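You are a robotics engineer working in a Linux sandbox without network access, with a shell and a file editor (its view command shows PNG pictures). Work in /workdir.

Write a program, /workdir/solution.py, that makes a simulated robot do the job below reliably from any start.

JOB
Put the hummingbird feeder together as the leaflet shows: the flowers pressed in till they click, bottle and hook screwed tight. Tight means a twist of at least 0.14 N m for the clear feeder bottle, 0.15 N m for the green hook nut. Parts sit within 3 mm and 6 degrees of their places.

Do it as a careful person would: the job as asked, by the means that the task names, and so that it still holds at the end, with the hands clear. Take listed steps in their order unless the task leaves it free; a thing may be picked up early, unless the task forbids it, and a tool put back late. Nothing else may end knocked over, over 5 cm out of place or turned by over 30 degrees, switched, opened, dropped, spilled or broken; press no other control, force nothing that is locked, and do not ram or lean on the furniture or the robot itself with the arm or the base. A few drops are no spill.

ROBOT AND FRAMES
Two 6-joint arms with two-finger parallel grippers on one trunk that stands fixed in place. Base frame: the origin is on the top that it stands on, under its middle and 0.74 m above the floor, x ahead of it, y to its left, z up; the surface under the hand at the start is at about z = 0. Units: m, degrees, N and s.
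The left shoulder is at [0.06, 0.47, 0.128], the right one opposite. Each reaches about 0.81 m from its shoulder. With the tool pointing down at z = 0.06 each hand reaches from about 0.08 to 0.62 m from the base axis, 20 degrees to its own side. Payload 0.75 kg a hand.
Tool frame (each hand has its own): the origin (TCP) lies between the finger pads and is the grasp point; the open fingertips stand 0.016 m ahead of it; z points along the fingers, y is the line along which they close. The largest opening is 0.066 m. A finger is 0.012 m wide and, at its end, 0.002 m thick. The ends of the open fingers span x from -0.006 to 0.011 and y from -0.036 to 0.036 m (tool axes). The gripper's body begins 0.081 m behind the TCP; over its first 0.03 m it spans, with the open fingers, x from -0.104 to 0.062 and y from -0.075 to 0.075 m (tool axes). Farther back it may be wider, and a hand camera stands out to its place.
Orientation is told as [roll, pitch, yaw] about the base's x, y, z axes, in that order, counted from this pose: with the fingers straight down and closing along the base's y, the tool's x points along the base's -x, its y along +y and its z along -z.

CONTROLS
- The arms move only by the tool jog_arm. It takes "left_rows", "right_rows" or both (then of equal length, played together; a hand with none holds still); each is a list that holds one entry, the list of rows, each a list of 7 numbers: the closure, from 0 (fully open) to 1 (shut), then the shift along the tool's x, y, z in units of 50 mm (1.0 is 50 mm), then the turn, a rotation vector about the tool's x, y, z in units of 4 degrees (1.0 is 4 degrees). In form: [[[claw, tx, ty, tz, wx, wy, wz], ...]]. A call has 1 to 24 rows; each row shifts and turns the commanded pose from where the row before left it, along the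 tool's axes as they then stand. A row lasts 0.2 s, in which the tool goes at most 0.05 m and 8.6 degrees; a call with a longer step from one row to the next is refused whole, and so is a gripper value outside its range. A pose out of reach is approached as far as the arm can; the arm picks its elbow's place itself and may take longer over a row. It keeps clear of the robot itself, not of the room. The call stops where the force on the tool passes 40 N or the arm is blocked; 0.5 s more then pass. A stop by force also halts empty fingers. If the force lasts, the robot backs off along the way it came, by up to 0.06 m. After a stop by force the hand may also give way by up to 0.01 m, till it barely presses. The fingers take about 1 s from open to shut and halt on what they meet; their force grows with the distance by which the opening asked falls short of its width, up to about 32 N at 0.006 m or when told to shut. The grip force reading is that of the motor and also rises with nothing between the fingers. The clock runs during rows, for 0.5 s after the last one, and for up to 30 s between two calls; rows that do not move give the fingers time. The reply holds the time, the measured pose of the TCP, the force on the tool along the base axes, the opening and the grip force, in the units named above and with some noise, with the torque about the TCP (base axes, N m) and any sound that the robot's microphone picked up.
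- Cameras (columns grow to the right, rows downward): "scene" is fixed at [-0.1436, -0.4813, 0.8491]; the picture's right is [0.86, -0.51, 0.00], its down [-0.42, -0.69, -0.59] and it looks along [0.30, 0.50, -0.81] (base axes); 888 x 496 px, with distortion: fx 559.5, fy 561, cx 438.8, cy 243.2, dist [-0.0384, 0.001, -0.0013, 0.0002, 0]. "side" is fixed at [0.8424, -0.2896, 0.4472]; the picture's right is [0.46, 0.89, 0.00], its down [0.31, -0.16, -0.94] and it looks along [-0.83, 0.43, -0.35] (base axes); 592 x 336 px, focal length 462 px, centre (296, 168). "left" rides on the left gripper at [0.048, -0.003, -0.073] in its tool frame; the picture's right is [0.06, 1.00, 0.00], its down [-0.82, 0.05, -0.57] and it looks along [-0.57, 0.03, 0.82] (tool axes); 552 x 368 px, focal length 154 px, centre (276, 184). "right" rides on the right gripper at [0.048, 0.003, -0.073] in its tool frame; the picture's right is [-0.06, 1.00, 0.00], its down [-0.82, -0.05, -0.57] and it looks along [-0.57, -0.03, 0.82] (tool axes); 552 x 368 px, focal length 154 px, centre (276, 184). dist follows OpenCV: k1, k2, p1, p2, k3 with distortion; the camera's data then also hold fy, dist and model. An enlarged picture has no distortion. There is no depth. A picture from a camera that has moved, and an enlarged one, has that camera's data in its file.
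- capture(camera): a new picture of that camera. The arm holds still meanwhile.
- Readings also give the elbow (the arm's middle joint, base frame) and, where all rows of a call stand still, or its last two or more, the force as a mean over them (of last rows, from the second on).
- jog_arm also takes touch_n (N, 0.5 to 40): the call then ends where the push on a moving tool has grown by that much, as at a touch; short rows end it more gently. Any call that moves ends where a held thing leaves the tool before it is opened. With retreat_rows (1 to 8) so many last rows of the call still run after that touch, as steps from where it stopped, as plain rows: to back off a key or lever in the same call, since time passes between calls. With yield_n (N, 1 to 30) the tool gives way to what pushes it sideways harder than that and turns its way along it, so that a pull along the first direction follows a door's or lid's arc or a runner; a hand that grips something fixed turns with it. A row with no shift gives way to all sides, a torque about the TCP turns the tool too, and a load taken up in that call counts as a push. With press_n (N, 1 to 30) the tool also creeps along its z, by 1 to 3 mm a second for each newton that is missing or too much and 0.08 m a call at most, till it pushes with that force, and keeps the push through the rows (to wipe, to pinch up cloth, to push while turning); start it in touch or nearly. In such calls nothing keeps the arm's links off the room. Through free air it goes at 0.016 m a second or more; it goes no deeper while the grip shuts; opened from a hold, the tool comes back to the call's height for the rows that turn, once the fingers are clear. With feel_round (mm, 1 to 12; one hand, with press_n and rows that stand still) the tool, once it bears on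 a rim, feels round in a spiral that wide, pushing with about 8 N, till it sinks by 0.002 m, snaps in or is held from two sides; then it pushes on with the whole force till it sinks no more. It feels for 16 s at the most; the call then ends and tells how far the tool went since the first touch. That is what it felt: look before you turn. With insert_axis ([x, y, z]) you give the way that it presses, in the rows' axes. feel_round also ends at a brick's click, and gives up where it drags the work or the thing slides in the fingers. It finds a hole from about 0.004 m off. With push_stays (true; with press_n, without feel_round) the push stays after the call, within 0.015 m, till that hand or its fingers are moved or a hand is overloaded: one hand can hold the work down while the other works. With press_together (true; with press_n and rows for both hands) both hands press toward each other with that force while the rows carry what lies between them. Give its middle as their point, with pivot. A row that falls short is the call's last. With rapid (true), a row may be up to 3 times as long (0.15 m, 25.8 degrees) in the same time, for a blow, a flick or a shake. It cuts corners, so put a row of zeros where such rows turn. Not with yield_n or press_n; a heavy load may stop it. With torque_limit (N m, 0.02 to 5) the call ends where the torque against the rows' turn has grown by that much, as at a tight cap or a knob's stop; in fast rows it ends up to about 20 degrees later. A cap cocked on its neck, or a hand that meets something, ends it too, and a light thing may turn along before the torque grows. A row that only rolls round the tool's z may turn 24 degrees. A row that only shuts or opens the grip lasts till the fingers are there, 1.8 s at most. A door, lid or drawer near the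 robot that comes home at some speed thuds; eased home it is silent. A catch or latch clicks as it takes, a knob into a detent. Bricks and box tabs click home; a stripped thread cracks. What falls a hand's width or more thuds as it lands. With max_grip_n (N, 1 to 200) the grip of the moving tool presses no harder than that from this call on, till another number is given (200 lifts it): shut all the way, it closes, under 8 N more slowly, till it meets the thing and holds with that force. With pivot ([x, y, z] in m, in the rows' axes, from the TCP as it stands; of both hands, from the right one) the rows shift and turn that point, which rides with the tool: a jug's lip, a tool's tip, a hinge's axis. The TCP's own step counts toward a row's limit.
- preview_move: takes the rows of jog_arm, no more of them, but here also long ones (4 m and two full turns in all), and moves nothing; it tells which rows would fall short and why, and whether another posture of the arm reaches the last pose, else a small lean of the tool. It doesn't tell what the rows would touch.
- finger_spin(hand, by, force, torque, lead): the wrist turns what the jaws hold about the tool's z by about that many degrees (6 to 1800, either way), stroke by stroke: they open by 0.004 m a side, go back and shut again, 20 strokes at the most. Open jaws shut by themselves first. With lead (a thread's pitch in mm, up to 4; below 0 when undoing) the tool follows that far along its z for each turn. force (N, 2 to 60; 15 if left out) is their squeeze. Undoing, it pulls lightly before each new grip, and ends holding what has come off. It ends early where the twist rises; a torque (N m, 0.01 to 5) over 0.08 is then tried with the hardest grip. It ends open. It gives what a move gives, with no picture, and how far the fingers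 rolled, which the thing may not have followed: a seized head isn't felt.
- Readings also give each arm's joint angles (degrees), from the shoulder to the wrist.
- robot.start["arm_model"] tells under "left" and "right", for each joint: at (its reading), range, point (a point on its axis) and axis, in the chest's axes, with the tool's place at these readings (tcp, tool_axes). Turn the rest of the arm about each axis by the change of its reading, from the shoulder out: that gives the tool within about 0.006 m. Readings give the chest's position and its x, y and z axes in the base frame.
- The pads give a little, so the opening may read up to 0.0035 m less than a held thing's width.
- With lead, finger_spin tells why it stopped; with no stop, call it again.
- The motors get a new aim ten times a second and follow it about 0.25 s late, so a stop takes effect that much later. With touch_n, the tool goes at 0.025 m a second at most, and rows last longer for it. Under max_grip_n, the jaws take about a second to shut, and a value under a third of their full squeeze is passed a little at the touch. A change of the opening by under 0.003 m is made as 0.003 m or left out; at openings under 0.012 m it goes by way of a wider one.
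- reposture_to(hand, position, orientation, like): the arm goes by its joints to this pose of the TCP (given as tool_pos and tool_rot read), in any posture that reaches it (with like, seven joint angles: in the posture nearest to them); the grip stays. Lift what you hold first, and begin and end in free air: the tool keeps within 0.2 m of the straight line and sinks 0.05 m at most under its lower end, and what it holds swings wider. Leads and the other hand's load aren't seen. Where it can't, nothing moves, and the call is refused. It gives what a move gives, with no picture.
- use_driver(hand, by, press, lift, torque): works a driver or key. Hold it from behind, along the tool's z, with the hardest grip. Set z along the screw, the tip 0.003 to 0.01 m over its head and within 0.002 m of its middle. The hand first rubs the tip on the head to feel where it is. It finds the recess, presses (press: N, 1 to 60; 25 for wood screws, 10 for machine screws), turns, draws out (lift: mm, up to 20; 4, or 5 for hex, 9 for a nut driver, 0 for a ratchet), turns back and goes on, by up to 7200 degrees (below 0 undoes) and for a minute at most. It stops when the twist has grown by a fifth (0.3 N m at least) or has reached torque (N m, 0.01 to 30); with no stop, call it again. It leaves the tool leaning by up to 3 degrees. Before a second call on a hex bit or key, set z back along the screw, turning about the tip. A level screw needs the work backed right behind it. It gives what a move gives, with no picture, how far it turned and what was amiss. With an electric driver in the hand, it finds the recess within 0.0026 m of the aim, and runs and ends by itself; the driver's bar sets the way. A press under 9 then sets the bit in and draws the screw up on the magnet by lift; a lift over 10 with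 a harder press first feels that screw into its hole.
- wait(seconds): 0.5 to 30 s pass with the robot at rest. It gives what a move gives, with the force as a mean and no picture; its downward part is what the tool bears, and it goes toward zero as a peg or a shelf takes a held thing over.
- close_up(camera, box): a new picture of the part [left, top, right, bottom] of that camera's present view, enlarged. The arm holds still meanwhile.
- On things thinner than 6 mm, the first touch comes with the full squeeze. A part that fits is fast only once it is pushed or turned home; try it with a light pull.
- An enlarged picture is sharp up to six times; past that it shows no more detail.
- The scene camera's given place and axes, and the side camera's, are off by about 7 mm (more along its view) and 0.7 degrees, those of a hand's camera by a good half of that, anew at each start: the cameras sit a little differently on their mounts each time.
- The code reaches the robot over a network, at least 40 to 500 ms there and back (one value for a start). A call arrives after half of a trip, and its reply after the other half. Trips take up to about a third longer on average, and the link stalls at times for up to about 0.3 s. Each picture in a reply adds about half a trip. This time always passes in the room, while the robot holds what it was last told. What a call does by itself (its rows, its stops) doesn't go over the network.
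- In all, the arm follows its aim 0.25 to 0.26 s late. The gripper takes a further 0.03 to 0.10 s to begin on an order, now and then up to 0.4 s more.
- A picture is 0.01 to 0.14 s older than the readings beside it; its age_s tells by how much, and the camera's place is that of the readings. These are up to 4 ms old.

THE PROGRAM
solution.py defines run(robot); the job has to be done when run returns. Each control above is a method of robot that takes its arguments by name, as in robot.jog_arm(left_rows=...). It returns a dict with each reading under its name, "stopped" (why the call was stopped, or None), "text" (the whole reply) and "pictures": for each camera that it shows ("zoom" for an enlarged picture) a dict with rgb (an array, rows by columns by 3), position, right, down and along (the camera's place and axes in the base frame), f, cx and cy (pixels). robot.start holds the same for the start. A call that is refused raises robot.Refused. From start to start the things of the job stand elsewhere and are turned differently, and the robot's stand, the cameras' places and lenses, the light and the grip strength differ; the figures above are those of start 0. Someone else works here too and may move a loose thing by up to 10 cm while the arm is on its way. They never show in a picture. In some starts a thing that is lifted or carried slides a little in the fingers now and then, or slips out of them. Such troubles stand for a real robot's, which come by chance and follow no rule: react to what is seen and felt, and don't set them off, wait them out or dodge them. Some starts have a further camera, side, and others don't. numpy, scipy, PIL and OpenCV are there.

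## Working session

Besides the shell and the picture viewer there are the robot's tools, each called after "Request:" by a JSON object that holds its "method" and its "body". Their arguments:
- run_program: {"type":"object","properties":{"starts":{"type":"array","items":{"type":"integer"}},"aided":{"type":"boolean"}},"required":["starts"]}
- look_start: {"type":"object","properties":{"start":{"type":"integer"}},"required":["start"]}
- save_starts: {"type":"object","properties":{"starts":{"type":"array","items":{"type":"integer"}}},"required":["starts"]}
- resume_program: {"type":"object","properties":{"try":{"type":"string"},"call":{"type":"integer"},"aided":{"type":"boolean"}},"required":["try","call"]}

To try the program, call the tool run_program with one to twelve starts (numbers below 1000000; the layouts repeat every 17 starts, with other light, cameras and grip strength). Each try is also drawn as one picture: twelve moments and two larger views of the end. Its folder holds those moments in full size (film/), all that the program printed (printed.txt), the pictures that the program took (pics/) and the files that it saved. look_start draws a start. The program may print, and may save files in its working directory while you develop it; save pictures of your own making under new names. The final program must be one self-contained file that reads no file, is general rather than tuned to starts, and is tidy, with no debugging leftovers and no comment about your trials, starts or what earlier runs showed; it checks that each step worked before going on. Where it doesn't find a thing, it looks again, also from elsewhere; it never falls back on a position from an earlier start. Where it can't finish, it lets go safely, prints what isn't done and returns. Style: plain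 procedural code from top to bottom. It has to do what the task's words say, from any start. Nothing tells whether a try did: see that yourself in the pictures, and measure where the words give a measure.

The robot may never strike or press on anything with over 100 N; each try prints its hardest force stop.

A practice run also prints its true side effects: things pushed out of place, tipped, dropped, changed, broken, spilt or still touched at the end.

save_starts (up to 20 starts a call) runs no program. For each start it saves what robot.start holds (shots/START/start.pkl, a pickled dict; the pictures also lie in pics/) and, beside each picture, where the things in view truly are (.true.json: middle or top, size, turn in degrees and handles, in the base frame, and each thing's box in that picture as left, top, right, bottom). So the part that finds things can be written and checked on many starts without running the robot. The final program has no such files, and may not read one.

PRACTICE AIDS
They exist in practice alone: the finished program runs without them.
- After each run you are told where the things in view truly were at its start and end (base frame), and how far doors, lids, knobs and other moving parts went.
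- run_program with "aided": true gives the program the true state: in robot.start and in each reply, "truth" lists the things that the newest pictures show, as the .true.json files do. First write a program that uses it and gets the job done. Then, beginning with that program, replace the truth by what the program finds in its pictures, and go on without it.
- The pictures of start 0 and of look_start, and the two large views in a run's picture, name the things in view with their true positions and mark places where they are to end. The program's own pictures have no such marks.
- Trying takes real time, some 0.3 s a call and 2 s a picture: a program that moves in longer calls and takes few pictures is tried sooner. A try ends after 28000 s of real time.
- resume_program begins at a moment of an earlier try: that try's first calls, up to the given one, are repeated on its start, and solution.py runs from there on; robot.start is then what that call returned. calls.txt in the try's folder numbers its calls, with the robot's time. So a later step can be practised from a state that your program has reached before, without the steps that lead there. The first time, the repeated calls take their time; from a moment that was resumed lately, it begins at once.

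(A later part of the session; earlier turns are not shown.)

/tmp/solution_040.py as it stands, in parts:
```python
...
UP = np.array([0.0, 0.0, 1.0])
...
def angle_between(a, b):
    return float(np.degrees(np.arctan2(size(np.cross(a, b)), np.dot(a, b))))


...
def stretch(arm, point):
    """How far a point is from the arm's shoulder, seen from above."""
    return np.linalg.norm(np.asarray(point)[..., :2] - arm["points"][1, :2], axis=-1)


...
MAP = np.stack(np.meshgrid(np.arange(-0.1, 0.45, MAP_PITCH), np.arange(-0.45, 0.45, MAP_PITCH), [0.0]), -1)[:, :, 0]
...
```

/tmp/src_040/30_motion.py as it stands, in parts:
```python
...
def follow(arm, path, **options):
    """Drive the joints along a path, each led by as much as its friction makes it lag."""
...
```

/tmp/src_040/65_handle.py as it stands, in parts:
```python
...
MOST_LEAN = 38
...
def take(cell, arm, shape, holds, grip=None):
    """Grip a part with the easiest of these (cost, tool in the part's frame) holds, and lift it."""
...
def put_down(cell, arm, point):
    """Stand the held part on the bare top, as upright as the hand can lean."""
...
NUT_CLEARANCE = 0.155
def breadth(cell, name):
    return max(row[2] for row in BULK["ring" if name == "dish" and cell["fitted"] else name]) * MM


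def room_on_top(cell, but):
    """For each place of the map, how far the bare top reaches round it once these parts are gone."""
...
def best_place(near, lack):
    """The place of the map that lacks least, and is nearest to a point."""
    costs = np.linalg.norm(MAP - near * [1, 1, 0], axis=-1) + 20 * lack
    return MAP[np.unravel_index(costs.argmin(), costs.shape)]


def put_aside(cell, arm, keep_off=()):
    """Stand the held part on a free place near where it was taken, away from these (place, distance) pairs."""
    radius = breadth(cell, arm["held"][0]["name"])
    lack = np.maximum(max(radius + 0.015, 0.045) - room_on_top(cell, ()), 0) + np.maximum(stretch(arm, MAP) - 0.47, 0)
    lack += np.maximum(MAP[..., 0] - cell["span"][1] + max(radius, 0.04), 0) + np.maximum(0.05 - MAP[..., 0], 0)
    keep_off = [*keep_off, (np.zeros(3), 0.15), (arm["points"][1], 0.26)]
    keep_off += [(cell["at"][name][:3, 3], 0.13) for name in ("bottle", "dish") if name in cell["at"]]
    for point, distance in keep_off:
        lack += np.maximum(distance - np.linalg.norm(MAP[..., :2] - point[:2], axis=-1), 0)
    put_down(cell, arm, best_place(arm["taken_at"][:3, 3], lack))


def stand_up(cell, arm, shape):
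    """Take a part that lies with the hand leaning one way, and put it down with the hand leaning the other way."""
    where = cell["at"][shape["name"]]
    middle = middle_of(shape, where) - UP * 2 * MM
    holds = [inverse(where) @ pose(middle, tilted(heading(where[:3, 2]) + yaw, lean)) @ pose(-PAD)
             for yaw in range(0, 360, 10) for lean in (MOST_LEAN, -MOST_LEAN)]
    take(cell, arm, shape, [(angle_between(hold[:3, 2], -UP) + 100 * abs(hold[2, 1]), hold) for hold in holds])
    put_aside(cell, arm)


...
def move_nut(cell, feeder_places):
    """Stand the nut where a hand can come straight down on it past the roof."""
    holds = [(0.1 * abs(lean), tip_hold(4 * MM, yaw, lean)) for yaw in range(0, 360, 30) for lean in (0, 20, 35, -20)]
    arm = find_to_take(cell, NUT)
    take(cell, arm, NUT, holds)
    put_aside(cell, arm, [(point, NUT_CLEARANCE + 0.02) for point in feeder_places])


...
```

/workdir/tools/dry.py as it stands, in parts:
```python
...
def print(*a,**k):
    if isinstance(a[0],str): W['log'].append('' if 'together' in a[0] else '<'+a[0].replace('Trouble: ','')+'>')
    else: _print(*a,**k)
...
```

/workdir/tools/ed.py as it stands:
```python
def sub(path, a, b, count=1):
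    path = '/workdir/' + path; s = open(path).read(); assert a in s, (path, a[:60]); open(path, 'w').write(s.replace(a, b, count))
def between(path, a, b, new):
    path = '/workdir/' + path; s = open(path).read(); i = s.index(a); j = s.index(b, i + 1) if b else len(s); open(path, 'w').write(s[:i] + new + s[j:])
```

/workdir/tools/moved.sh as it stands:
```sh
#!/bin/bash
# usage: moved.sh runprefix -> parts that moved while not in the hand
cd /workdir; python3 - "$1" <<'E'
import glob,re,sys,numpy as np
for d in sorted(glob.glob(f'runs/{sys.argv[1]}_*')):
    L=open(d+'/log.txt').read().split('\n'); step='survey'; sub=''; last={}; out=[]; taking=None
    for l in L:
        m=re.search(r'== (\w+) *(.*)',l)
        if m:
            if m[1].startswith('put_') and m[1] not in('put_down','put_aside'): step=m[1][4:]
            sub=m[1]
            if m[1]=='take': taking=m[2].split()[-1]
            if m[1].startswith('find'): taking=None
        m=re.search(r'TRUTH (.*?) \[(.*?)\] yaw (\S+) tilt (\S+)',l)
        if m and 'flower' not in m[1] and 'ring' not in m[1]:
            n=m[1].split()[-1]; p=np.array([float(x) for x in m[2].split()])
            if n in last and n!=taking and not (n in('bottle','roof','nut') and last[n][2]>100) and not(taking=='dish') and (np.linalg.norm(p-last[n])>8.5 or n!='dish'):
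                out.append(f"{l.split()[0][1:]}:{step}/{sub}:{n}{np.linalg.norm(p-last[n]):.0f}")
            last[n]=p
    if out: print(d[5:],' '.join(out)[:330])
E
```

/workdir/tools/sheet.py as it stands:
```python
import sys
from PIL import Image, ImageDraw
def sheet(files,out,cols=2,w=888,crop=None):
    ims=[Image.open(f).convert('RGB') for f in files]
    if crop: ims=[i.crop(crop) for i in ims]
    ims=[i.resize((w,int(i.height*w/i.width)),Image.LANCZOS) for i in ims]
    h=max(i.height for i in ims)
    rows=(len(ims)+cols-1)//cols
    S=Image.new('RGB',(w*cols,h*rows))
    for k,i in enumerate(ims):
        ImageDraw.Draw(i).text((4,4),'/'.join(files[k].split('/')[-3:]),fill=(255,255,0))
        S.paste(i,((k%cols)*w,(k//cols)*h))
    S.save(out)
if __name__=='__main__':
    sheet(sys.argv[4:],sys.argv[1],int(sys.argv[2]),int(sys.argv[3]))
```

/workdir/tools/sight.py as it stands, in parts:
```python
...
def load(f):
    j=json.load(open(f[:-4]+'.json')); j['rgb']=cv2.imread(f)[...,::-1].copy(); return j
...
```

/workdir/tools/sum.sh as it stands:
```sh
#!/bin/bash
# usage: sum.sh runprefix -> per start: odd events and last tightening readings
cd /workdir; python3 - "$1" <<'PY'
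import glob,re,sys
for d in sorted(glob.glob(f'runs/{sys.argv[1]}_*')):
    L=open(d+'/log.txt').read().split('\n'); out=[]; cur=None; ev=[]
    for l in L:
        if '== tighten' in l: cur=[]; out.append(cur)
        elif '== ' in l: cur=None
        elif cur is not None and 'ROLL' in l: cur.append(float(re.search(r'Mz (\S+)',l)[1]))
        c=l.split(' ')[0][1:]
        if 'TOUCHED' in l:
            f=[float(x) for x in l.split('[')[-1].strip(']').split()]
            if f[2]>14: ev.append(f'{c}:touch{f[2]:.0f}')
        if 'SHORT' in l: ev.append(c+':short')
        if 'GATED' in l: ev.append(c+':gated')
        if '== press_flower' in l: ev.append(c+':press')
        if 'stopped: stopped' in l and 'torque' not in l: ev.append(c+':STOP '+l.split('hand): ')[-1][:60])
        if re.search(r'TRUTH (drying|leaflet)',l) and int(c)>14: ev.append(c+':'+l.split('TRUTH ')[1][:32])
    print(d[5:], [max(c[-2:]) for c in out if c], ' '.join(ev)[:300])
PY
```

View /workdir/pics/a.png

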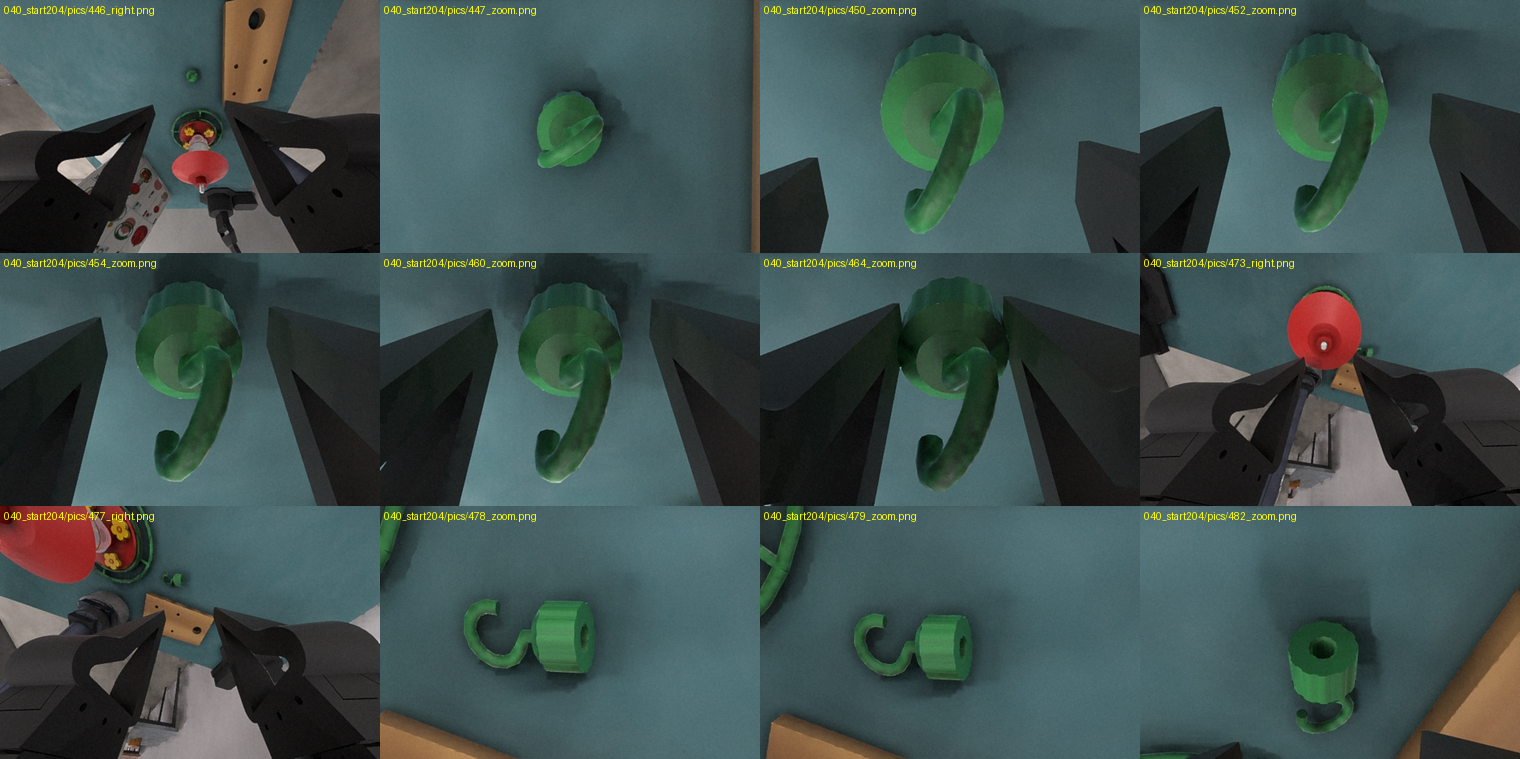

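```bash
cd /workdir
cat tools/ed.py; python3 - <<'E'
import sys; sys.path.insert(0,'tools')
from ed import *
sub('src/65_handle.py','''    """Take a part that lies with the hand leaning one way, and put it down with the hand leaning the other way."""
''','''    """Take a part that lies with the hand leaning one way, and put it down with the hand leaning the other way.

    Where there is no room to lean, the part is only laid farther from the feeder, to be stood up from there.
    """
''')
sub('src/65_handle.py','''             for yaw in range(0, 360, 10) for lean in (MOST_LEAN, -MOST_LEAN)]
    take(cell, arm, shape, [(angle_between(hold[:3, 2], -UP) + 100 * abs(hold[2, 1]), hold) for hold in holds])
    put_aside(cell, arm)
''','''             for yaw in range(0, 360, 10) for lean in (MOST_LEAN, 0, -MOST_LEAN)]
    take(cell, arm, shape, [(0.3 * angle_between(hold[:3, 2], -UP) + 60 * abs(hold[2, 1]), hold) for hold in holds])
    put_aside(cell, arm, [(cell["at"]["dish"][:3, 3], 0.24)] if "dish" in cell["at"] else [])
''')
sub('src/65_handle.py','''    lack = np.maximum(max(radius + 0.015, 0.045) - room_on_top(cell, ()), 0) + np.maximum(stretch(arm, MAP) - 0.47, 0)
    lack += np.maximum(MAP[..., 0] - cell["span"][1] + max(radius, 0.04), 0) + np.maximum(0.05 - MAP[..., 0], 0)
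''','''    lack = np.maximum(max(radius + 0.015, 0.045) - room_on_top(cell, ()), 0) + np.maximum(stretch(arm, MAP) - 0.47, 0)
    lack += np.maximum(MAP[..., 0] - cell["span"][1] + max(radius, 0.04), 0) + np.maximum(0.05 - MAP[..., 0], 0)
    lack *= 4
''')
E
tools/build.sh tools/debug.py
```

```text
def sub(path, a, b, count=1):
    path = '/workdir/' + path; s = open(path).read(); assert a in s, (path, a[:60]); open(path, 'w').write(s.replace(a, b, count))
def between(path, a, b, new):
    path = '/workdir/' + path; s = open(path).read(); i = s.index(a); j = s.index(b, i + 1) if b else len(s); open(path, 'w').write(s[:i] + new + s[j:])
built 2161
```

```bash
cd /workdir && python3 - <<'E'
import sys; sys.path.insert(0,'tools')
from ed import *
between('src/65_handle.py','def put_aside(','def stand_up(','''def put_aside(cell, arm, keep_off=()):
    """Stand the held part on a free place near where it was taken, away from these (place, distance, weight)."""
    radius = breadth(cell, arm["held"][0]["name"])
    lack = np.maximum(max(radius + 0.015, 0.045) - room_on_top(cell, ()), 0) + np.maximum(stretch(arm, MAP) - 0.47, 0)
    lack += np.maximum(MAP[..., 0] - cell["span"][1] + max(radius, 0.04), 0) + np.maximum(0.05 - MAP[..., 0], 0)
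    keep_off = [*keep_off, (np.zeros(3), 0.15, 1.0), (arm["points"][1], 0.26, 1.0)]
    keep_off += [(cell["at"][name][:3, 3], 0.13, 1.0) for name in ("bottle", "dish") if name in cell["at"]]
    for point, distance, weight in keep_off:
        lack += weight * np.maximum(distance - np.linalg.norm(MAP[..., :2] - point[:2], axis=-1), 0)
    put_down(cell, arm, best_place(arm["taken_at"][:3, 3], lack))


''')
sub('src/65_handle.py','[(cell["at"]["dish"][:3, 3], 0.24)]','[(cell["at"]["dish"][:3, 3], 0.24, 0.2)]')
sub('src/65_handle.py','[(point, NUT_CLEARANCE + 0.02) for','[(point, NUT_CLEARANCE + 0.02, 1.0) for')
E
grep -n "put_aside" src/*; tools/build.sh tools/debug.py
```

```text
src/65_handle.py:250:def put_aside(cell, arm, keep_off=()):
src/65_handle.py:272:    put_aside(cell, arm, [(cell["at"]["dish"][:3, 3], 0.24, 0.2)] if "dish" in cell["at"] else [])
src/65_handle.py:297:    put_aside(cell, arm, [(point, NUT_CLEARANCE + 0.02, 1.0) for point in feeder_places])
src/70_steps.py:164:        put_aside(cell, call_up(cell, holder(cell, "roof")))
src/70_steps.py:312:            put_aside(cell, call_up(cell, arm))
src/70_steps.py:321:            put_aside(cell, call_up(cell, arm))
built 2160
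```

Request:
{"method": "run_program", "body": {"starts": [204,207,209,210,203,206], "aided": true}}

```text
start 204: the program ran to its end; ended at 723 s after 514 calls; force stops 0; side effects: none; picture: runs/041_start204/film.png
truly, at the start (base frame, m): red feeder dish middle [0.17, 0.014, 0.02], turned -99.0 degrees; green perch ring middle [0.043, 0.22, 0.006], turned -77.0 degrees; red feeder roof middle [0.229, 0.209, 0.017], turned -92.0 degrees; yellow feeder flower middle [0.016, -0.122, 0.019], turned -85.0 degrees; yellow feeder flower middle [0.021, -0.182, 0.019], turned -85.0 degrees; yellow feeder flower middle [0.075, -0.117, 0.019], turned -85.0 degrees; yellow feeder flower middle [0.08, -0.177, 0.019], turned -85.0 degrees; clear feeder bottle middle [0.057, -0.248, 0.086], turned -85.0 degrees; green hook nut middle [0.15, -0.093, 0.026], turned -113.0 degrees; leaflet middle [0.449, 0.256, 0.133], turned -80.0 degrees; drying board middle [0.051, -0.183, 0.009], turned -85.0 degrees
truly, at the end (base frame, m): red feeder dish middle [0.169, 0.015, 0.02], turned -101.0 degrees; green perch ring middle [0.169, 0.016, 0.012], turned -100.0 degrees; red feeder roof middle [0.168, 0.015, 0.159], turned -106.0 degrees; yellow feeder flower middle [0.2, 0.037, 0.036], turned -115.0 degrees; yellow feeder flower middle [0.147, 0.047, 0.036], turned -39.0 degrees; yellow feeder flower middle [0.191, -0.018, 0.036], turned -83.0 degrees; yellow feeder flower middle [0.136, -0.007, 0.036], turned -98.0 degrees; clear feeder bottle middle [0.169, 0.015, 0.108], turned -96.0 degrees; green hook nut middle [0.168, 0.015, 0.202], turned 13.0 degrees; leaflet middle [0.449, 0.256, 0.133], turned -80.0 degrees; drying board middle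 [0.05, -0.183, 0.009], turned -85.0 degrees
The feeder is put together.
calls 514 views 134 clock 723.2

start 207: the program ran to its end; ended at 1064 s after 653 calls; force stops 0; side effects: none; picture: runs/041_start207/film.png
truly, at the start (base frame, m): red feeder dish middle [0.161, 0.043, 0.02], turned -57.0 degrees; green perch ring middle [0.073, 0.274, 0.006], turned -90.0 degrees; red feeder roof middle [0.266, 0.251, 0.017], turned -89.0 degrees; yellow feeder flower middle [0.008, -0.168, 0.019], turned -84.0 degrees; yellow feeder flower middle [0.014, -0.228, 0.019], turned -84.0 degrees; yellow feeder flower middle [0.068, -0.162, 0.019], turned -84.0 degrees; yellow feeder flower middle [0.074, -0.222, 0.019], turned -84.0 degrees; clear feeder bottle middle [0.051, -0.293, 0.086], turned -84.0 degrees; green hook nut middle [0.196, -0.111, 0.026], turned -83.0 degrees; drying board middle [0.045, -0.229, 0.009], turned -84.0 degrees; leaflet middle [0.471, 0.346, 0.133], turned -86.0 degrees
truly, at the end (base frame, m): red feeder dish middle [0.167, 0.015, 0.02], turned -134.0 degrees; green perch ring middle [0.167, 0.015, 0.012], turned 47.0 degrees; red feeder roof middle [0.167, 0.015, 0.159], turned -152.0 degrees; yellow feeder flower middle [0.166, 0.053, 0.036], turned -117.0 degrees; yellow feeder flower middle [0.128, 0.013, 0.036], turned -117.0 degrees; yellow feeder flower middle [0.206, 0.015, 0.036], turned -110.0 degrees; yellow feeder flower middle [0.168, -0.025, 0.036], turned -86.0 degrees; clear feeder bottle middle [0.167, 0.015, 0.108], turned -145.0 degrees; green hook nut middle [0.167, 0.014, 0.202], turned 66.0 degrees; leaflet middle [0.471, 0.346, 0.133], turned -86.0 degrees; drying board middle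 [0.045, -0.229, 0.009], turned -85.0 degrees
Trouble: the dish is no longer where it stood.
Trouble: the left arm was stopped on its way.
Trouble: the left arm was stopped on its way.
The feeder is put together.
calls 653 views 170 clock 1063.8

start 209: the program ran to its end; ended at 1054 s after 561 calls; force stops 0; side effects: none; picture: runs/041_start209/film.png
truly, at the start (base frame, m): red feeder dish middle [0.154, 0.009, 0.02], turned -93.0 degrees; green perch ring middle [0.023, 0.268, 0.006], turned -70.0 degrees; red feeder roof middle [0.224, 0.245, 0.017], turned -94.0 degrees; yellow feeder flower middle [0.074, -0.207, 0.019], turned -87.0 degrees; yellow feeder flower middle [0.077, -0.267, 0.019], turned -87.0 degrees; yellow feeder flower middle [0.134, -0.204, 0.019], turned -87.0 degrees; yellow feeder flower middle [0.137, -0.264, 0.019], turned -87.0 degrees; clear feeder bottle middle [0.111, -0.334, 0.086], turned -87.0 degrees; green hook nut middle [0.287, -0.027, 0.026], turned -115.0 degrees; leaflet middle [0.44, 0.179, 0.133], turned -95.0 degrees; drying board middle [0.107, -0.27, 0.009], turned -87.0 degrees
truly, at the end (base frame, m): red feeder dish middle [0.154, 0.001, 0.02], turned -99.0 degrees; green perch ring middle [0.154, 0.001, 0.012], turned -98.0 degrees; red feeder roof middle [0.154, 0.0, 0.159], turned -126.0 degrees; yellow feeder flower middle [0.177, -0.031, 0.036], turned -126.0 degrees; yellow feeder flower middle [0.131, 0.031, 0.036], turned -112.0 degrees; yellow feeder flower middle [0.123, -0.023, 0.036], turned -67.0 degrees; yellow feeder flower middle [0.185, 0.023, 0.036], turned -112.0 degrees; clear feeder bottle middle [0.154, 0.001, 0.108], turned -102.0 degrees; green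 hook nut middle [0.154, 0.001, 0.202], turned -107.0 degrees; leaflet middle [0.44, 0.179, 0.133], turned -95.0 degrees; drying board middle [0.108, -0.269, 0.009], turned -86.0 degrees
The feeder is put together.
calls 561 views 134 clock 1053.4

start 210: the program ran to its end; ended at 1310 s after 825 calls; force stops 0; side effects: none; picture: runs/041_start210/film.png
truly, at the start (base frame, m): red feeder dish middle [0.148, 0.104, 0.02], turned 94.0 degrees; green perch ring middle [0.206, -0.135, 0.006], turned 110.0 degrees; red feeder roof middle [0.024, -0.123, 0.017], turned 90.0 degrees; yellow feeder flower middle [0.195, 0.227, 0.019], turned 64.0 degrees; yellow feeder flower middle [0.221, 0.281, 0.019], turned 64.0 degrees; yellow feeder flower middle [0.141, 0.254, 0.019], turned 64.0 degrees; yellow feeder flower middle [0.168, 0.308, 0.019], turned 64.0 degrees; clear feeder bottle middle [0.225, 0.356, 0.086], turned 64.0 degrees; green hook nut middle [0.066, 0.219, 0.026], turned 77.0 degrees; drying board middle [0.196, 0.298, 0.009], turned 64.0 degrees
truly, at the end (base frame, m): red feeder dish middle [0.147, 0.102, 0.02], turned 87.0 degrees; green perch ring middle [0.147, 0.101, 0.012], turned -93.0 degrees; red feeder roof middle [0.147, 0.102, 0.159], turned 76.0 degrees; yellow feeder flower middle [0.121, 0.132, 0.036], turned 40.0 degrees; yellow feeder flower middle [0.176, 0.128, 0.036], turned 30.0 degrees; yellow feeder flower middle [0.118, 0.077, 0.036], turned 38.0 degrees; yellow feeder flower middle [0.173, 0.074, 0.036], turned 53.0 degrees; clear feeder bottle middle [0.147, 0.102, 0.108], turned 18.0 degrees; green hook nut middle [0.147, 0.102, 0.202], turned -134.0 degrees; drying board middle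 [0.193, 0.298, 0.009], turned 62.0 degrees
Trouble: the bottle did not get tight.
The feeder is put together.
calls 825 views 185 clock 1309.5

start 203: the program ran to its end; ended at 877 s after 577 calls; force stops 0; side effects: none; picture: runs/041_start203/film.png
truly, at the start (base frame, m): red feeder dish middle [0.175, 0.052, 0.02], turned -72.0 degrees; green perch ring middle [0.041, 0.277, 0.006], turned -65.0 degrees; red feeder roof middle [0.239, 0.239, 0.017], turned -103.0 degrees; yellow feeder flower middle [0.021, -0.122, 0.019], turned -87.0 degrees; yellow feeder flower middle [0.024, -0.182, 0.019], turned -87.0 degrees; yellow feeder flower middle [0.081, -0.119, 0.019], turned -87.0 degrees; yellow feeder flower middle [0.084, -0.179, 0.019], turned -87.0 degrees; clear feeder bottle middle [0.057, -0.25, 0.086], turned -87.0 degrees; green hook nut middle [0.201, -0.174, 0.026], turned -122.0 degrees; leaflet middle [0.435, 0.145, 0.133], turned -92.0 degrees; drying board middle [0.054, -0.185, 0.009], turned -87.0 degrees
truly, at the end (base frame, m): red feeder dish middle [0.18, 0.019, 0.02], turned -79.0 degrees; green perch ring middle [0.181, 0.019, 0.012], turned -79.0 degrees; red feeder roof middle [0.18, 0.018, 0.159], turned -139.0 degrees; yellow feeder flower middle [0.201, 0.05, 0.036], turned -119.0 degrees; yellow feeder flower middle [0.147, 0.04, 0.036], turned -151.0 degrees; yellow feeder flower middle [0.212, -0.004, 0.036], turned -76.0 degrees; yellow feeder flower middle [0.158, -0.014, 0.036], turned -106.0 degrees; clear feeder bottle middle [0.18, 0.019, 0.108], turned -138.0 degrees; green hook nut middle [0.18, 0.018, 0.202], turned 79.0 degrees; leaflet middle [0.435, 0.145, 0.133], turned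 -92.0 degrees; drying board middle [0.058, -0.186, 0.009], turned -88.0 degrees
Trouble: the right arm was stopped on its way.
The feeder is put together.
calls 577 views 151 clock 877.4

start 206: the program ran to its end; ended at 855 s after 563 calls; force stops 0; side effects: none; picture: runs/041_start206/film.png
truly, at the start (base frame, m): red feeder dish middle [0.147, 0.049, 0.02], turned -66.0 degrees; green perch ring middle [0.046, 0.259, 0.006], turned -74.0 degrees; red feeder roof middle [0.239, 0.283, 0.017], turned -106.0 degrees; yellow feeder flower middle [0.005, -0.187, 0.019], turned -89.0 degrees; yellow feeder flower middle [0.005, -0.247, 0.019], turned -89.0 degrees; yellow feeder flower middle [0.065, -0.186, 0.019], turned -89.0 degrees; yellow feeder flower middle [0.065, -0.246, 0.019], turned -89.0 degrees; clear feeder bottle middle [0.036, -0.316, 0.086], turned -89.0 degrees; green hook nut middle [0.133, -0.066, 0.026], turned -118.0 degrees; leaflet middle [0.455, 0.188, 0.133], turned -85.0 degrees; drying board middle [0.035, -0.251, 0.009], turned -89.0 degrees
truly, at the end (base frame, m): red feeder dish middle [0.148, 0.019, 0.02], turned -75.0 degrees; green perch ring middle [0.148, 0.019, 0.012], turned -75.0 degrees; red feeder roof middle [0.147, 0.018, 0.159], turned -132.0 degrees; yellow feeder flower middle [0.167, 0.052, 0.036], turned -118.0 degrees; yellow feeder flower middle [0.113, 0.038, 0.036], turned -147.0 degrees; yellow feeder flower middle [0.181, -0.002, 0.036], turned -101.0 degrees; yellow feeder flower middle [0.128, -0.016, 0.036], turned -102.0 degrees; clear feeder bottle middle [0.148, 0.019, 0.108], turned -115.0 degrees; green hook nut middle [0.148, 0.019, 0.202], turned -11.0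 degrees; leaflet middle [0.455, 0.188, 0.133], turned -85.0 degrees; drying board middle [0.036, -0.253, 0.009], turned -89.0 degrees
Looking for the bottle: the right arm has no free way.
Looking for the bottle: the right arm was stopped on its way.
Looking for the bottle: the right arm was stopped on its way.
The feeder is put together.
calls 563 views 144 clock 855.2
```

```bash
cd /workdir; tools/sum.sh 041; tools/moved.sh 041; for s in 206 207 203; do echo "--- $s"; grep -n "CALL.*stopped: [^N]" runs/041_start$s/log.txt | grep -v torque_limit | cut -c1-330; done
```

```text
041_start203 [0.27, 0.25] 433:STOP the held thing left the tool; the commanded pose is now the 
041_start204 [0.22, 0.25] 
041_start206 [0.26, 0.24] 15:STOP the arm was blocked (upper arm on something outside); the co 16:STOP the arm was blocked (upper arm on something outside); the co
041_start207 [0.29, 0.31] 57:STOP the held thing left the tool; the commanded pose is now the  485:STOP the held thing left the tool; the commanded pose is now the 
041_start209 [0.27, 0.29] 
041_start210 [0.06, 0.3, 0.26] 
--- 206
18:[15 24s]   CALL jog_arm {} stopped: stopped in row 12 (right hand): the arm was blocked (upper arm on something outside); the commanded pose is now the measured one F [0.0, 0.5, -2.0] M [0.06, -0.07, -0.05] w 0.0659 | the right upper arm leant on something, up to 17 N / stops so far: 1 / stopped in row 12 (right hand): the ar
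21:[16 26s]   CALL jog_arm {} stopped: stopped in row 9 (right hand): the arm was blocked (upper arm on something outside); the commanded pose is now the measured one F [0.1, 1.6, 1.3] M [0.02, 0.0, 0.01] w 0.0659 | the right upper arm leant on something, up to 37 N / hardest press of base, trunk or arm so far: 34 N / stops so f
--- 207
65:[57 90s]   CALL jog_arm {} stopped: stopped in row 7 (left hand): the held thing left the tool; the commanded pose is now the measured one F [0.2, 0.2, -2.5] M [-0.07, -0.1, 0.03] w 0.0004 | stopped in row 7 (left hand): the held thing left the tool; the commanded pose is now the measured one
543:[485 765s]   CALL jog_arm {} stopped: stopped in row 8 (left hand): the held thing left the tool; the commanded pose is now the measured one F [0.0, 0.1, -0.1] M [-0.04, -0.04, -0.05] w 0.0 | stopped in row 8 (left hand): the held thing left the tool; the commanded pose is now the measured one
--- 203
472:[433 616s]   CALL jog_arm {} stopped: stopped in row 9 (right hand): the held thing left the tool; the commanded pose is now the measured one F [-0.3, 0.3, -1.9] M [0.01, -0.06, -0.03] w 0.0 | heard: thud / stopped in row 9 (right hand): the held thing left the tool; the commanded pose is now the measured one
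```

```bash
cd /workdir && sed -n 10,60p runs/041_start206/log.txt | cut -c1-260
```

```text
[1 2s]    TRUTH leaflet [455. 188. 133.] yaw -85.0 tilt 0
[1 2s]    TRUTH drying board [  35. -251.    9.] yaw -89.0 tilt 0
[4 4s] mount right True [ 1.8 -0.8  2.9]
[9 12s] mount left True [-1.6 -2.1 -2.6]
[11 12s] == find  bottle
[11 12s] == look_from_above  right bottle
[11 12s] !! TROUBLE in look_from_above the right arm has no free way
[14 19s] == look_from_above  right bottle
[15 24s]   CALL jog_arm {} stopped: stopped in row 12 (right hand): the arm was blocked (upper arm on something outside); the commanded pose is now the measured one F [0.0, 0.5, -2.0] M [0.06, -0.07, -0.05] w 0.0659 | the right upper arm leant on something, up
[15 24s] !! TROUBLE in look_from_above the right arm was stopped on its way
[15 24s] == look_from_above  right bottle
[16 26s]   CALL jog_arm {} stopped: stopped in row 9 (right hand): the arm was blocked (upper arm on something outside); the commanded pose is now the measured one F [0.1, 1.6, 1.3] M [0.02, 0.0, 0.01] w 0.0659 | the right upper arm leant on something, up to 3
[16 26s] !! TROUBLE in look_from_above the right arm was stopped on its way
[16 26s] == look_from_above  right bottle
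[20 35s] v4 fit bottle 0.18 moved [ 1.   0.3 -0.1] [ 0.4  0.2 -0. ] at [  18.  -308.7    5.9] tilt 0.4
[20 35s] v4 fit bottle 0.87 moved [  3.6 -11.4  -1.5] [-0.2  2.1 -0. ] at [  20.6 -320.4    4.5] tilt 2.1
[20 35s] == find  nut right
[20 35s] == look_from_above  right nut
[23 38s] v6 fit nut 0.65 moved [-1.   0.1  1.2] [0.1 0.1 2.9] at [133.  -69.9   1.2] tilt 0.2
[23 38s] v6 fit nut 0.79 moved [-0.9  0.1  1.6] [0.  0.1 1.1] at [133.1 -69.9   1.6] tilt 0.1
[23 38s] == find  dish right
[23 38s] == look_from_above  right dish
[26 42s] v8 fit dish 0.66 moved [ 0.2  1.7 -0.6] [0.5 0.8 2.7] at [148.2  46.7  -0.6] tilt 0.9
[26 42s] v8 fit dish 0.84 moved [ 0.2  1.7 -0.6] [0.5 0.8 0.9] at [148.2  46.7  -0.6] tilt 0.9
[26 42s] == move_feeder 
[26 42s] == move_nut 
[26 42s] == find_to_take  nut
[26 42s] == find  nut
[26 42s] == look_from_above  right nut
[29 45s] v10 fit nut 0.60 moved [-1.4  0.1  0.1] [ 0.   0.  -9.6] at [137.7 -72.8   0.1] tilt 0.0
[29 45s] v10 fit nut 0.79 moved [-1.4  0.1  0. ] [-0.   0.   1.9] at [137.7 -72.8   0. ] tilt 0.0
[29 45s] == take  right nut
[32 49s] v11 fit nut 0.87 moved [-0.5  0.3 -0.4] [-0.2 -0.1  0.1] at [137.2 -72.5  -0.4] tilt 0.2
[33 51s]    trim True 0 [ 0.6 -0.2  1.9] -> [ 0.6 -0.2  1.9]
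[34 51s] v12 fit nut 0.93 moved [-0.2  0.2 -0.1] [-0. -0.  0.] at [137.1 -72.2  -0.3] tilt 0.2
[35 52s]    trim True 0 [0.4 0.8 0.8] -> [0.4 0.8 0.8]
[36 52s] v13 fit nut 0.90 moved [-0.1  0.1 -0.1] [-0.1  0.  -0. ] at [137.  -72.1  -0.3] tilt 0.3
[40 58s]    trim False 4 [-0.3  1.4 -3.5] -> [ 0.5  1.8 -0.3]
[41 58s] v14 fit nut 0.90 moved [-0.2 -0.2  0.2] [-0.   0.  -0.1] at [136.8 -72.3  -0. ] tilt 0.3
[45 63s]    trim False 4 [-0.2  2.2 -0.5] -> [-0.5 -0.8  0.4]
[48 67s]    TRUTH green hook nut [133. -64.  49.] yaw -118.0 tilt 0
[49 67s] v15 fit nut 0.90 moved [-0.5  2.2 -0.1] [-0.3 -0.2  0.1] at [136.4 -70.2  22.8] tilt 0.4
[49 67s] == put_aside  right
[49 67s] == put_down  right
[50 70s]    TRUTH green hook nut [ 132. -150.   34.] yaw -120.0 tilt 1
[51 70s] v16 fit nut 0.88 moved [ 0.  0. -0.] [ 0.1 -0.1 -0.2] at [ 133.9 -155.7    7.5] tilt 0.4
[52 72s]    TRUTH green hook nut [ 132. -151.   28.] yaw -120.0 tilt 1
[52 72s]    sink:sink went -0.7 -1.0 -6.1 tilt 0.7 F -0 -0 1 Mz 0.00 | play -0.15 0.70 0.06 0.15 0.32 -0.20 | tau -0.01 0.22 0.04 -0.00 -0.07 0.00 w 23.8
[53 74s]    sink:sink went -0.2 -1.0 -2.2 tilt 0.6 F -1 -3 9 Mz 0.02 | play -0.07 1.24 0.18 0.05 -0.12 0.12 | tau -0.02 2.94 1.22 0.07 -0.37 0.03 w 23.8
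[54 76s]    sink:ease went 0.1 0.1 0.1 tilt 0.1 F -0 -1 -0 Mz 0.00 | play -0.06 -0.04 0.09 0.16 -0.12 -0.17 | tau 0.02 -0.19 -0.46 0.01 -0.25 -0.00 w 23.8
[54 76s] == let_go right
```

```bash
cd /workdir && cat tools/dev.py | head -40; ls runs/041_start206/pics | head -30 | tr '\n' ' '; P=runs/041_start206; ls $P/film; python3 - <<'E'
exec(open('/workdir/tools/dev.py').read())
F=pickle.load(open('runs/041_start206/follow.pkl','rb'))
for f in F[:9]: print(f['call'],f['by'],f['hand'],np.degrees(f['q']).round(0),np.degrees(f['q']+f['asked']).round(0))
E
```

```text
import pickle,json,glob,sys,os
for _f in sorted(glob.glob('/workdir/src/[0-9]*.py')): exec(compile(open(_f).read(),_f,'exec'))
np.set_printoptions(precision=2,suppress=True,linewidth=200)
def draw(shape,where,view,img=None,col=(255,255,255),others=(),k=1.5):
    if img is None: img=cv2.resize(np.clip(view['rgb'],0,255).astype(np.uint8),None,fx=k,fy=k,interpolation=cv2.INTER_CUBIC)
    e=outline(shape,where,view,others); px=project(view,place(where,e['points']))[0]
    for q,sd,kd in zip(px,e['side'],e['kind']): cv2.circle(img,(int((q[0]+.5)*k),int((q[1]+.5)*k)),1,(0,255,255) if sd else (0,0,255) if kd else col,-1)
    return img
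def sheet(ims,path,cols=3,w=600):
    ims=[cv2.resize(i,(w,int(w*2/3))) if abs(i.shape[1]/i.shape[0]-1.5)<.02 else np.vstack([cv2.resize(i,(w,int(w*i.shape[0]/i.shape[1]))),np.zeros((int(w*2/3)-int(w*i.shape[0]/i.shape[1]),w,3),np.uint8)]) for i in ims]
    while len(ims)%cols: ims.append(ims[0]*0)
    cv2.imwrite(path,np.vstack([np.hstack(ims[i:i+cols]) for i in range(0,len(ims),cols)])[...,::-1])
SH={'dish':DISH,'ring':RING,'flower':FLOWER,'bottle':BOTTLE,'roof':ROOF,'nut':NUT}
def kind_of(name):
    for k in ('dish','ring','flower','bottle','roof','nut'):
        if k in name and 'board' not in name and 'leaflet' not in name: return k
def truth_of(s):
    T=[]
    for f in sorted(glob.glob(f'/workdir/shots/{s}/pics/*.true.json')):
        j=json.load(open(f))
        for t in (j if isinstance(j,list) else j.get('things',j)):
            if not any(t['name']==u['name'] and size(np.array(t['centre'])-u['centre'])<.005 for u in T): T.append(t)
    return T
000_left.json 000_left.png 000_right.json 000_right.png 000_scene.json 000_scene.png 000_side.json 000_side.png 003_right.json 003_right.png 004_zoom.json 004_zoom.png 010_left.json 010_left.png 011_zoom.json 011_zoom.png 012_scene.json 012_scene.png 013_side.json 013_side.png 016_scene.json 016_scene.png 017_side.json 017_side.png 024_right.json 024_right.png 025_zoom.json 025_zoom.png 028_right.json 028_right.png 00_0s.png
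01_26s.png
02_62s.png
03_96s.png
04_137s.png
05_194s.png
06_271s.png
07_380s.png
08_536s.png
09_630s.png
10_740s.png
11_855s.png
1 move right [40.  5. 86.  0. 90. 40.] [ 40.   7.  67.   0. 107.  40.]
2 travel right [ 40.   7.  68.   0. 106.  40.] [ 15. -24. 104.  -0. 100.  -5.]
5 move left [ 55.  31.  47.   0. 103.  54.] [ 55.  38.  26.   0. 117.  54.]
7 travel left [ 55.  39.  24.   0. 118.  54.] [ 15. -24. 104.  -0. 100.  -5.]
12 travel right [ 15. -25. 103.   0. 100.  -5.] [ 15. -24. 104.  -0. 100.  -5.]
18 travel right [ 31. -50. 126.  16.  99. -38.] [110. -16. 106.  -0.  91. -40.]
21 travel right [111. -16. 106.  -1.  91. -40.] [ 82.  13.  76.   2.  90. -39.]
24 travel right [ 81.  14.  77.   2.  90. -39.] [ 84.  33.  46.   2. 100. -96.]
27 travel right [ 84.  35.  43.   2. 102. -95.] [ 81.   9.  82.   3.  88. -99.]
```

```bash
cd /workdir && P=runs/041_start206; python3 tools/sheet.py pics/a.png 2 740 $P/pics/012_scene.png $P/pics/013_side.png $P/film/01_26s.png $P/pics/024_right.png; cat tools/dry.py | head -70
```

```text
"""Kinematic dry run with true places: usage dry.py layouts... ; reports elbow overhang, joint limits, crowding."""
exec(open('/workdir/tools/dev.py').read())
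import time
FRICTION_LAG=np.zeros(6); W={}; VERB=os.environ.get('V')
def note(arm,q):
    by=W['step']+'/'+W.get('fn','')
    cyl=obstacles(W['cell'],W.get('but',())); cyl=cyl[cyl[:,4]<1]
    c=crowding(hand_balls(arm['width'])*[1,1,1,1,0],true_pose(arm,q),cyl) if W.get('fn')=='travel' else 0
    tg=crowding(hand_balls(arm['width'])*[1,1,1,1,0]+[0,0,0,0,.1],true_pose(arm,q),np.array(TRUNK,float))-.1
    for k,v in (('trunk',tg/MM+8),('elbow',overhang(arm,q)/MM-8),('limit',-joint_room(arm,q).min()),('crowd',c/MM-2)):
        if v>0: W['bad'][(by,k)]=max(W['bad'].get((by,k),0),round(v))
def jog(arm,rows,**o):
    t=chain(arm,arm['joints'])[0]; q=arm['joints']
    for r in rows:
        t=t@pose(np.array(r[1:4])*.05,turn(np.radians(np.array(r[4:])*4))); q=joints_for(arm,t,q); note(arm,q); W['rows']+=1
    arm.update(joints=q,read=t,force=np.zeros(3),moment=np.zeros(3),width=(1-arm['grip'])*.066 if arm['grip']<1 else W.get('w',0))
    return {'stopped':None,'text':''}
_travel,_take=travel,take
_risk=risk_of
def risk_of(*a): r=_risk(*a); W['risks'].append(r); return r
def travel(*a):
    W['fn']='travel'; W['risks']=[]; _travel(*a); W['fn']=''; r=min(W['risks'])/MM; k=(W['step']+'/'+sys._getframe(1).f_code.co_name,'risk')
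    if r>4: W['bad'][k]=max(W['bad'].get(k,0),round(r))
def take(cell,arm,shape,holds,grip=None):
    W['w']=(grip or GRIPS[shape['name']])[1]; p=cell['at'][shape['name']]; _take(cell,arm,shape,holds,grip)
    W['T']=[(n,t) for n,t in W['T'] if not(n==shape['name'] and size(t[:3,3]-p[:3,3])<.01)]
    W['log'].append(f"{shape['name'][:3]}:{arm['hand'][0]}{angle_between(true_pose(arm)[:3,2],-UP):.0f}")
_put_down=put_down
def put_down(cell,arm,point):
    n=arm['held'][0]['name']; _put_down(cell,arm,point); cell['at'][n]=pose(point,upright(cell['at'][n])[:3,:3]); W['T'].append((n,cell['at'][n]))
    W['log'].append(f"->{(point[:2]*1e3).round().astype(int)}")
def near(shape,p,r): return sorted([t for n,t in W['T'] if n==shape['name'] and size(t[:2,3]-p[:2])<r],key=lambda t:size(t[:2,3]-p[:2]))
def sightings(cell,shape,pictures): return [t[:3,3] for t in near(shape,np.zeros(3),1)]
def fixed_pictures(cell):
    if cell['working']: park(cell,cell['arms'][cell['working']])
def overview(cell,arm): cell['bare']=W['bare']
def measure_fallen(*a): return None
def likely_places(shape,view,p,reach,count): return [(1,t[:3,3]) for t in near(shape,p,reach)]
def measure(arm,shape,where,afresh=False): return (near(shape,where[:3,3],.02)+[None])[0]
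def find_mount(arm): return True
def measure_held(*a): return True
def check_held(arm): pass
def disturb(n):
    rng=W['rng']; T=W['T']; i=[k for k,_ in T].index(n); r={'dish':.082 if W['cell']['fitted'] else .06,'ring':.082,'roof':.061,'nut':.013,'flower':.04,'bottle':.05}
    for _ in range(200):
        t=shifted(T[i][1],bearing(rng.uniform(0,360))*rng.uniform(.05,.1))
        if size(t[:2,3])>r[n]+.055 and -.09+r[n]<t[0,3]<.35-r[n] and all(size(t[:2,3]-u[:2,3])>r[n]+r[m]+.005 for m,u in T if m!=n): T[i]=(n,t); break
    W['log'].append(f"[{n} moved {(T[i][1][:2,3]*1e3).round().astype(int)}]")
def _dish(cell):
    if W.get('when')==len(cell['fitted']) and cell['loose'] is None and W['step']!='survey': W['when']=None; disturb('dish')
    if not near(DISH,cell['at']['dish'][:3,3],.02): raise Trouble('dish gone')
def check_both(cell,arm,seat):
    _dish(cell); return held_parts(arm)[0][1][:3,3]-(cell['at']['dish']@seat)[:3,3]
def inspect(cell,arm,shape,seat): return seat
def touch_down(arm,depth):
    if W['step']=='put_roof' and arm['held'] and arm['held'][0] is ROOF and 0.12<held_parts(arm)[0][1][2,3]<0.155: depth-=.008
    move(arm,shifted(true_pose(arm),-UP*depth)); return depth
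def bear_down(*a): pass
def press_till_click(arm,f): arm['heard']='snap' if len(f)>5 or not os.environ.get('P') else ''
def run_down(cell,arm,seat,h,f): roll(arm,100,10)
def tighten(*a): return True
def stud_tip(cell,arm,drift=0.0):
    if arm['held']: _dish(cell)
    return place(cell['at']['dish'],UP*STUD_TIP)
def look(*a): pass
def fit(shape,where,*a,**k): return where,1
if os.environ.get('X'): exec(open(os.environ['X']).read())
for _n in ('put_ring','put_flower','put_bottle','put_roof','put_nut','survey'):
    def _w(f,n=_n):
        def g(cell): W['step']=n; return f(cell)
```

View /workdir/pics/a.png

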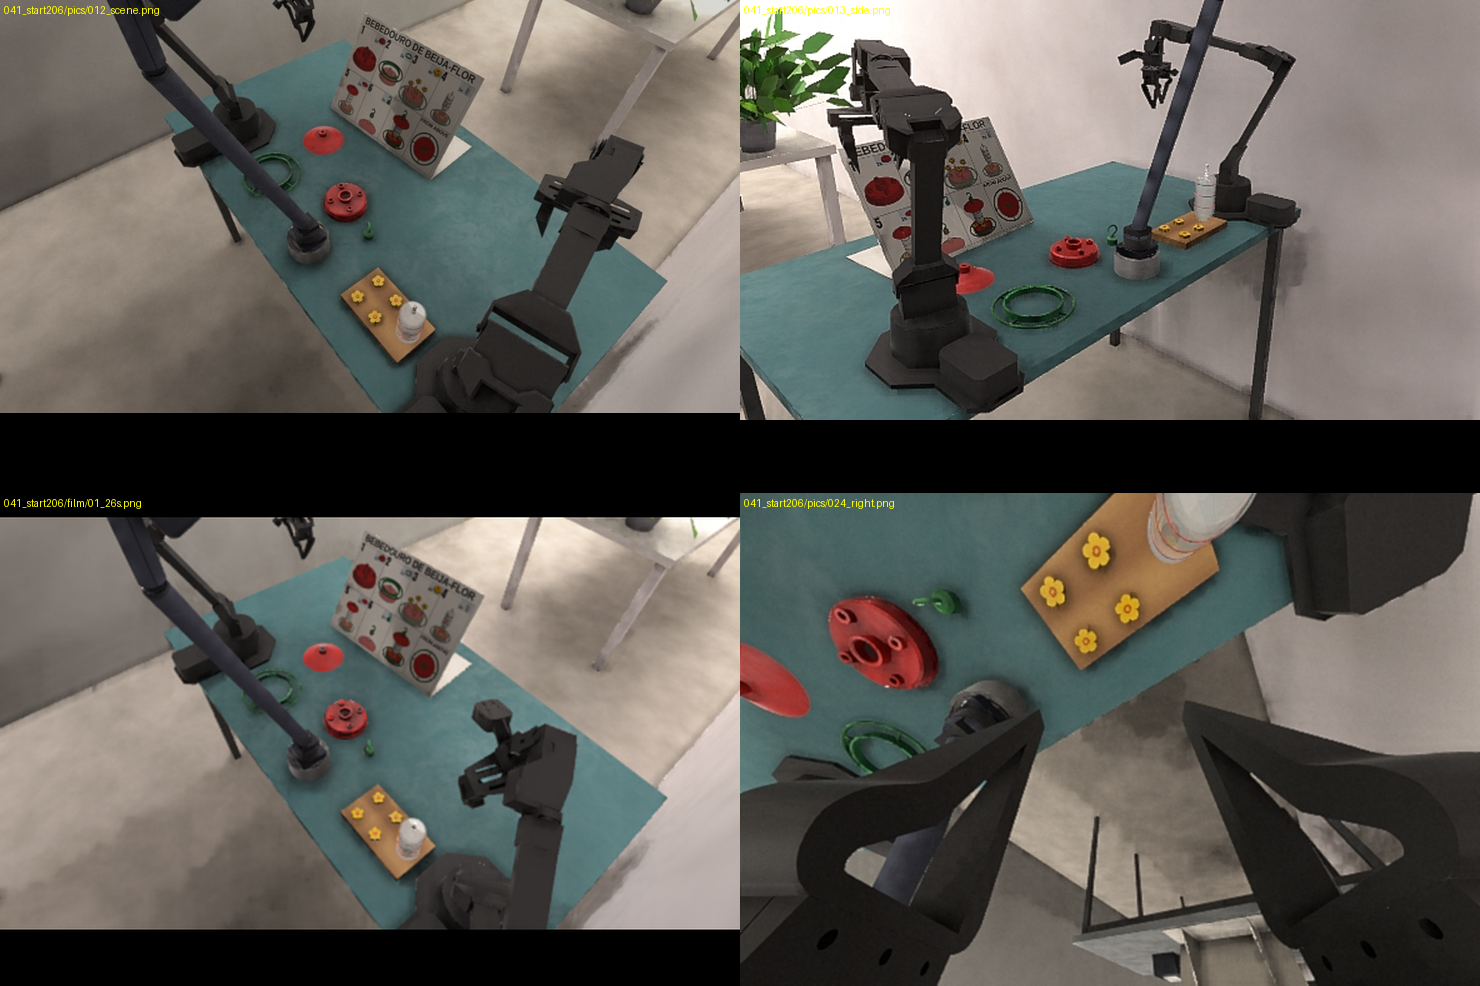

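Request:
{"method": "save_starts", "body": {"starts": [206]}}

```text
shots/206: start.pkl, pics/000_scene.true.json, pics/000_right.true.json, pics/000_left.true.json, pics/000_side.true.json
```

```bash
cd /workdir && sed -n 70,110p tools/dry.py; cat tools/dryall.sh; ls shots | sort -n | tr '\n' ' '
```

```text
        def g(cell): W['step']=n; return f(cell)
        g.__name__=n; return g
    globals()[_n]=_w(globals()[_n])
STEPS=[(n,globals()[f.__name__]) for n,f in STEPS]
_assemble=assemble
def assemble(cell): W['cell']=cell; _assemble(cell)
_print=print
def print(*a,**k):
    if isinstance(a[0],str): W['log'].append('' if 'together' in a[0] else '<'+a[0].replace('Trouble: ','')+'>')
    else: _print(*a,**k)
for s in map(int,sys.argv[1:]):
    st=pickle.load(open(f'/workdir/shots/{s%17}/start.pkl','rb')); rng=np.random.default_rng(s)
    class R:
        start=st; Refused=KeyboardInterrupt
        def capture(camera): return st
    T=[]; bare=(MAP[...,0]>-.08)
    for t in truth_of(s%17):
        k=kind_of(t['name']); c=np.array(t['centre'])
        if k: T.append((k,pose((c[0],c[1],SH[k]['rest']),spin(t['yaw']))))
        elif 'board' in t['name']:
            l=np.abs((MAP-c)@spin(t['yaw'])); bare&=~((l[...,0]<.105)&(l[...,1]<.06))
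    W.update(T=T,bad={},log=[],rows=0,step='set',bare=bare,cell={'arms':{},'span':(-9,9),'at':{},'fitted':[]},rng=rng,when=None); t0=time.time()
    if 17<=s<170: disturb(('dish','ring','roof','nut')[rng.integers(4)])
    if s>=170: W['when']=(0,1,3,5,6,7)[rng.integers(6)]
    run(R)
    print(s,*W['log'],'rows',W['rows'],f'{time.time()-t0:.0f}s',{f'{a}:{b}':v for (a,b),v in W['bad'].items()},flush=True)
#!/bin/bash
# usage: dryall.sh from to
cd /workdir; a=$1; b=$2; m=$(( (a+b)/2 ))
OMP_NUM_THREADS=1 python3 tools/dry.py $(seq $a $m) > /tmp/d1.txt 2>&1 &
OMP_NUM_THREADS=1 python3 tools/dry.py $(seq $((m+1)) $b) > /tmp/d2.txt 2>&1; wait; cat /tmp/d1.txt /tmp/d2.txt
0 1 2 3 4 5 6 7 8 9 10 11 12 13 14 15 16 206 
```

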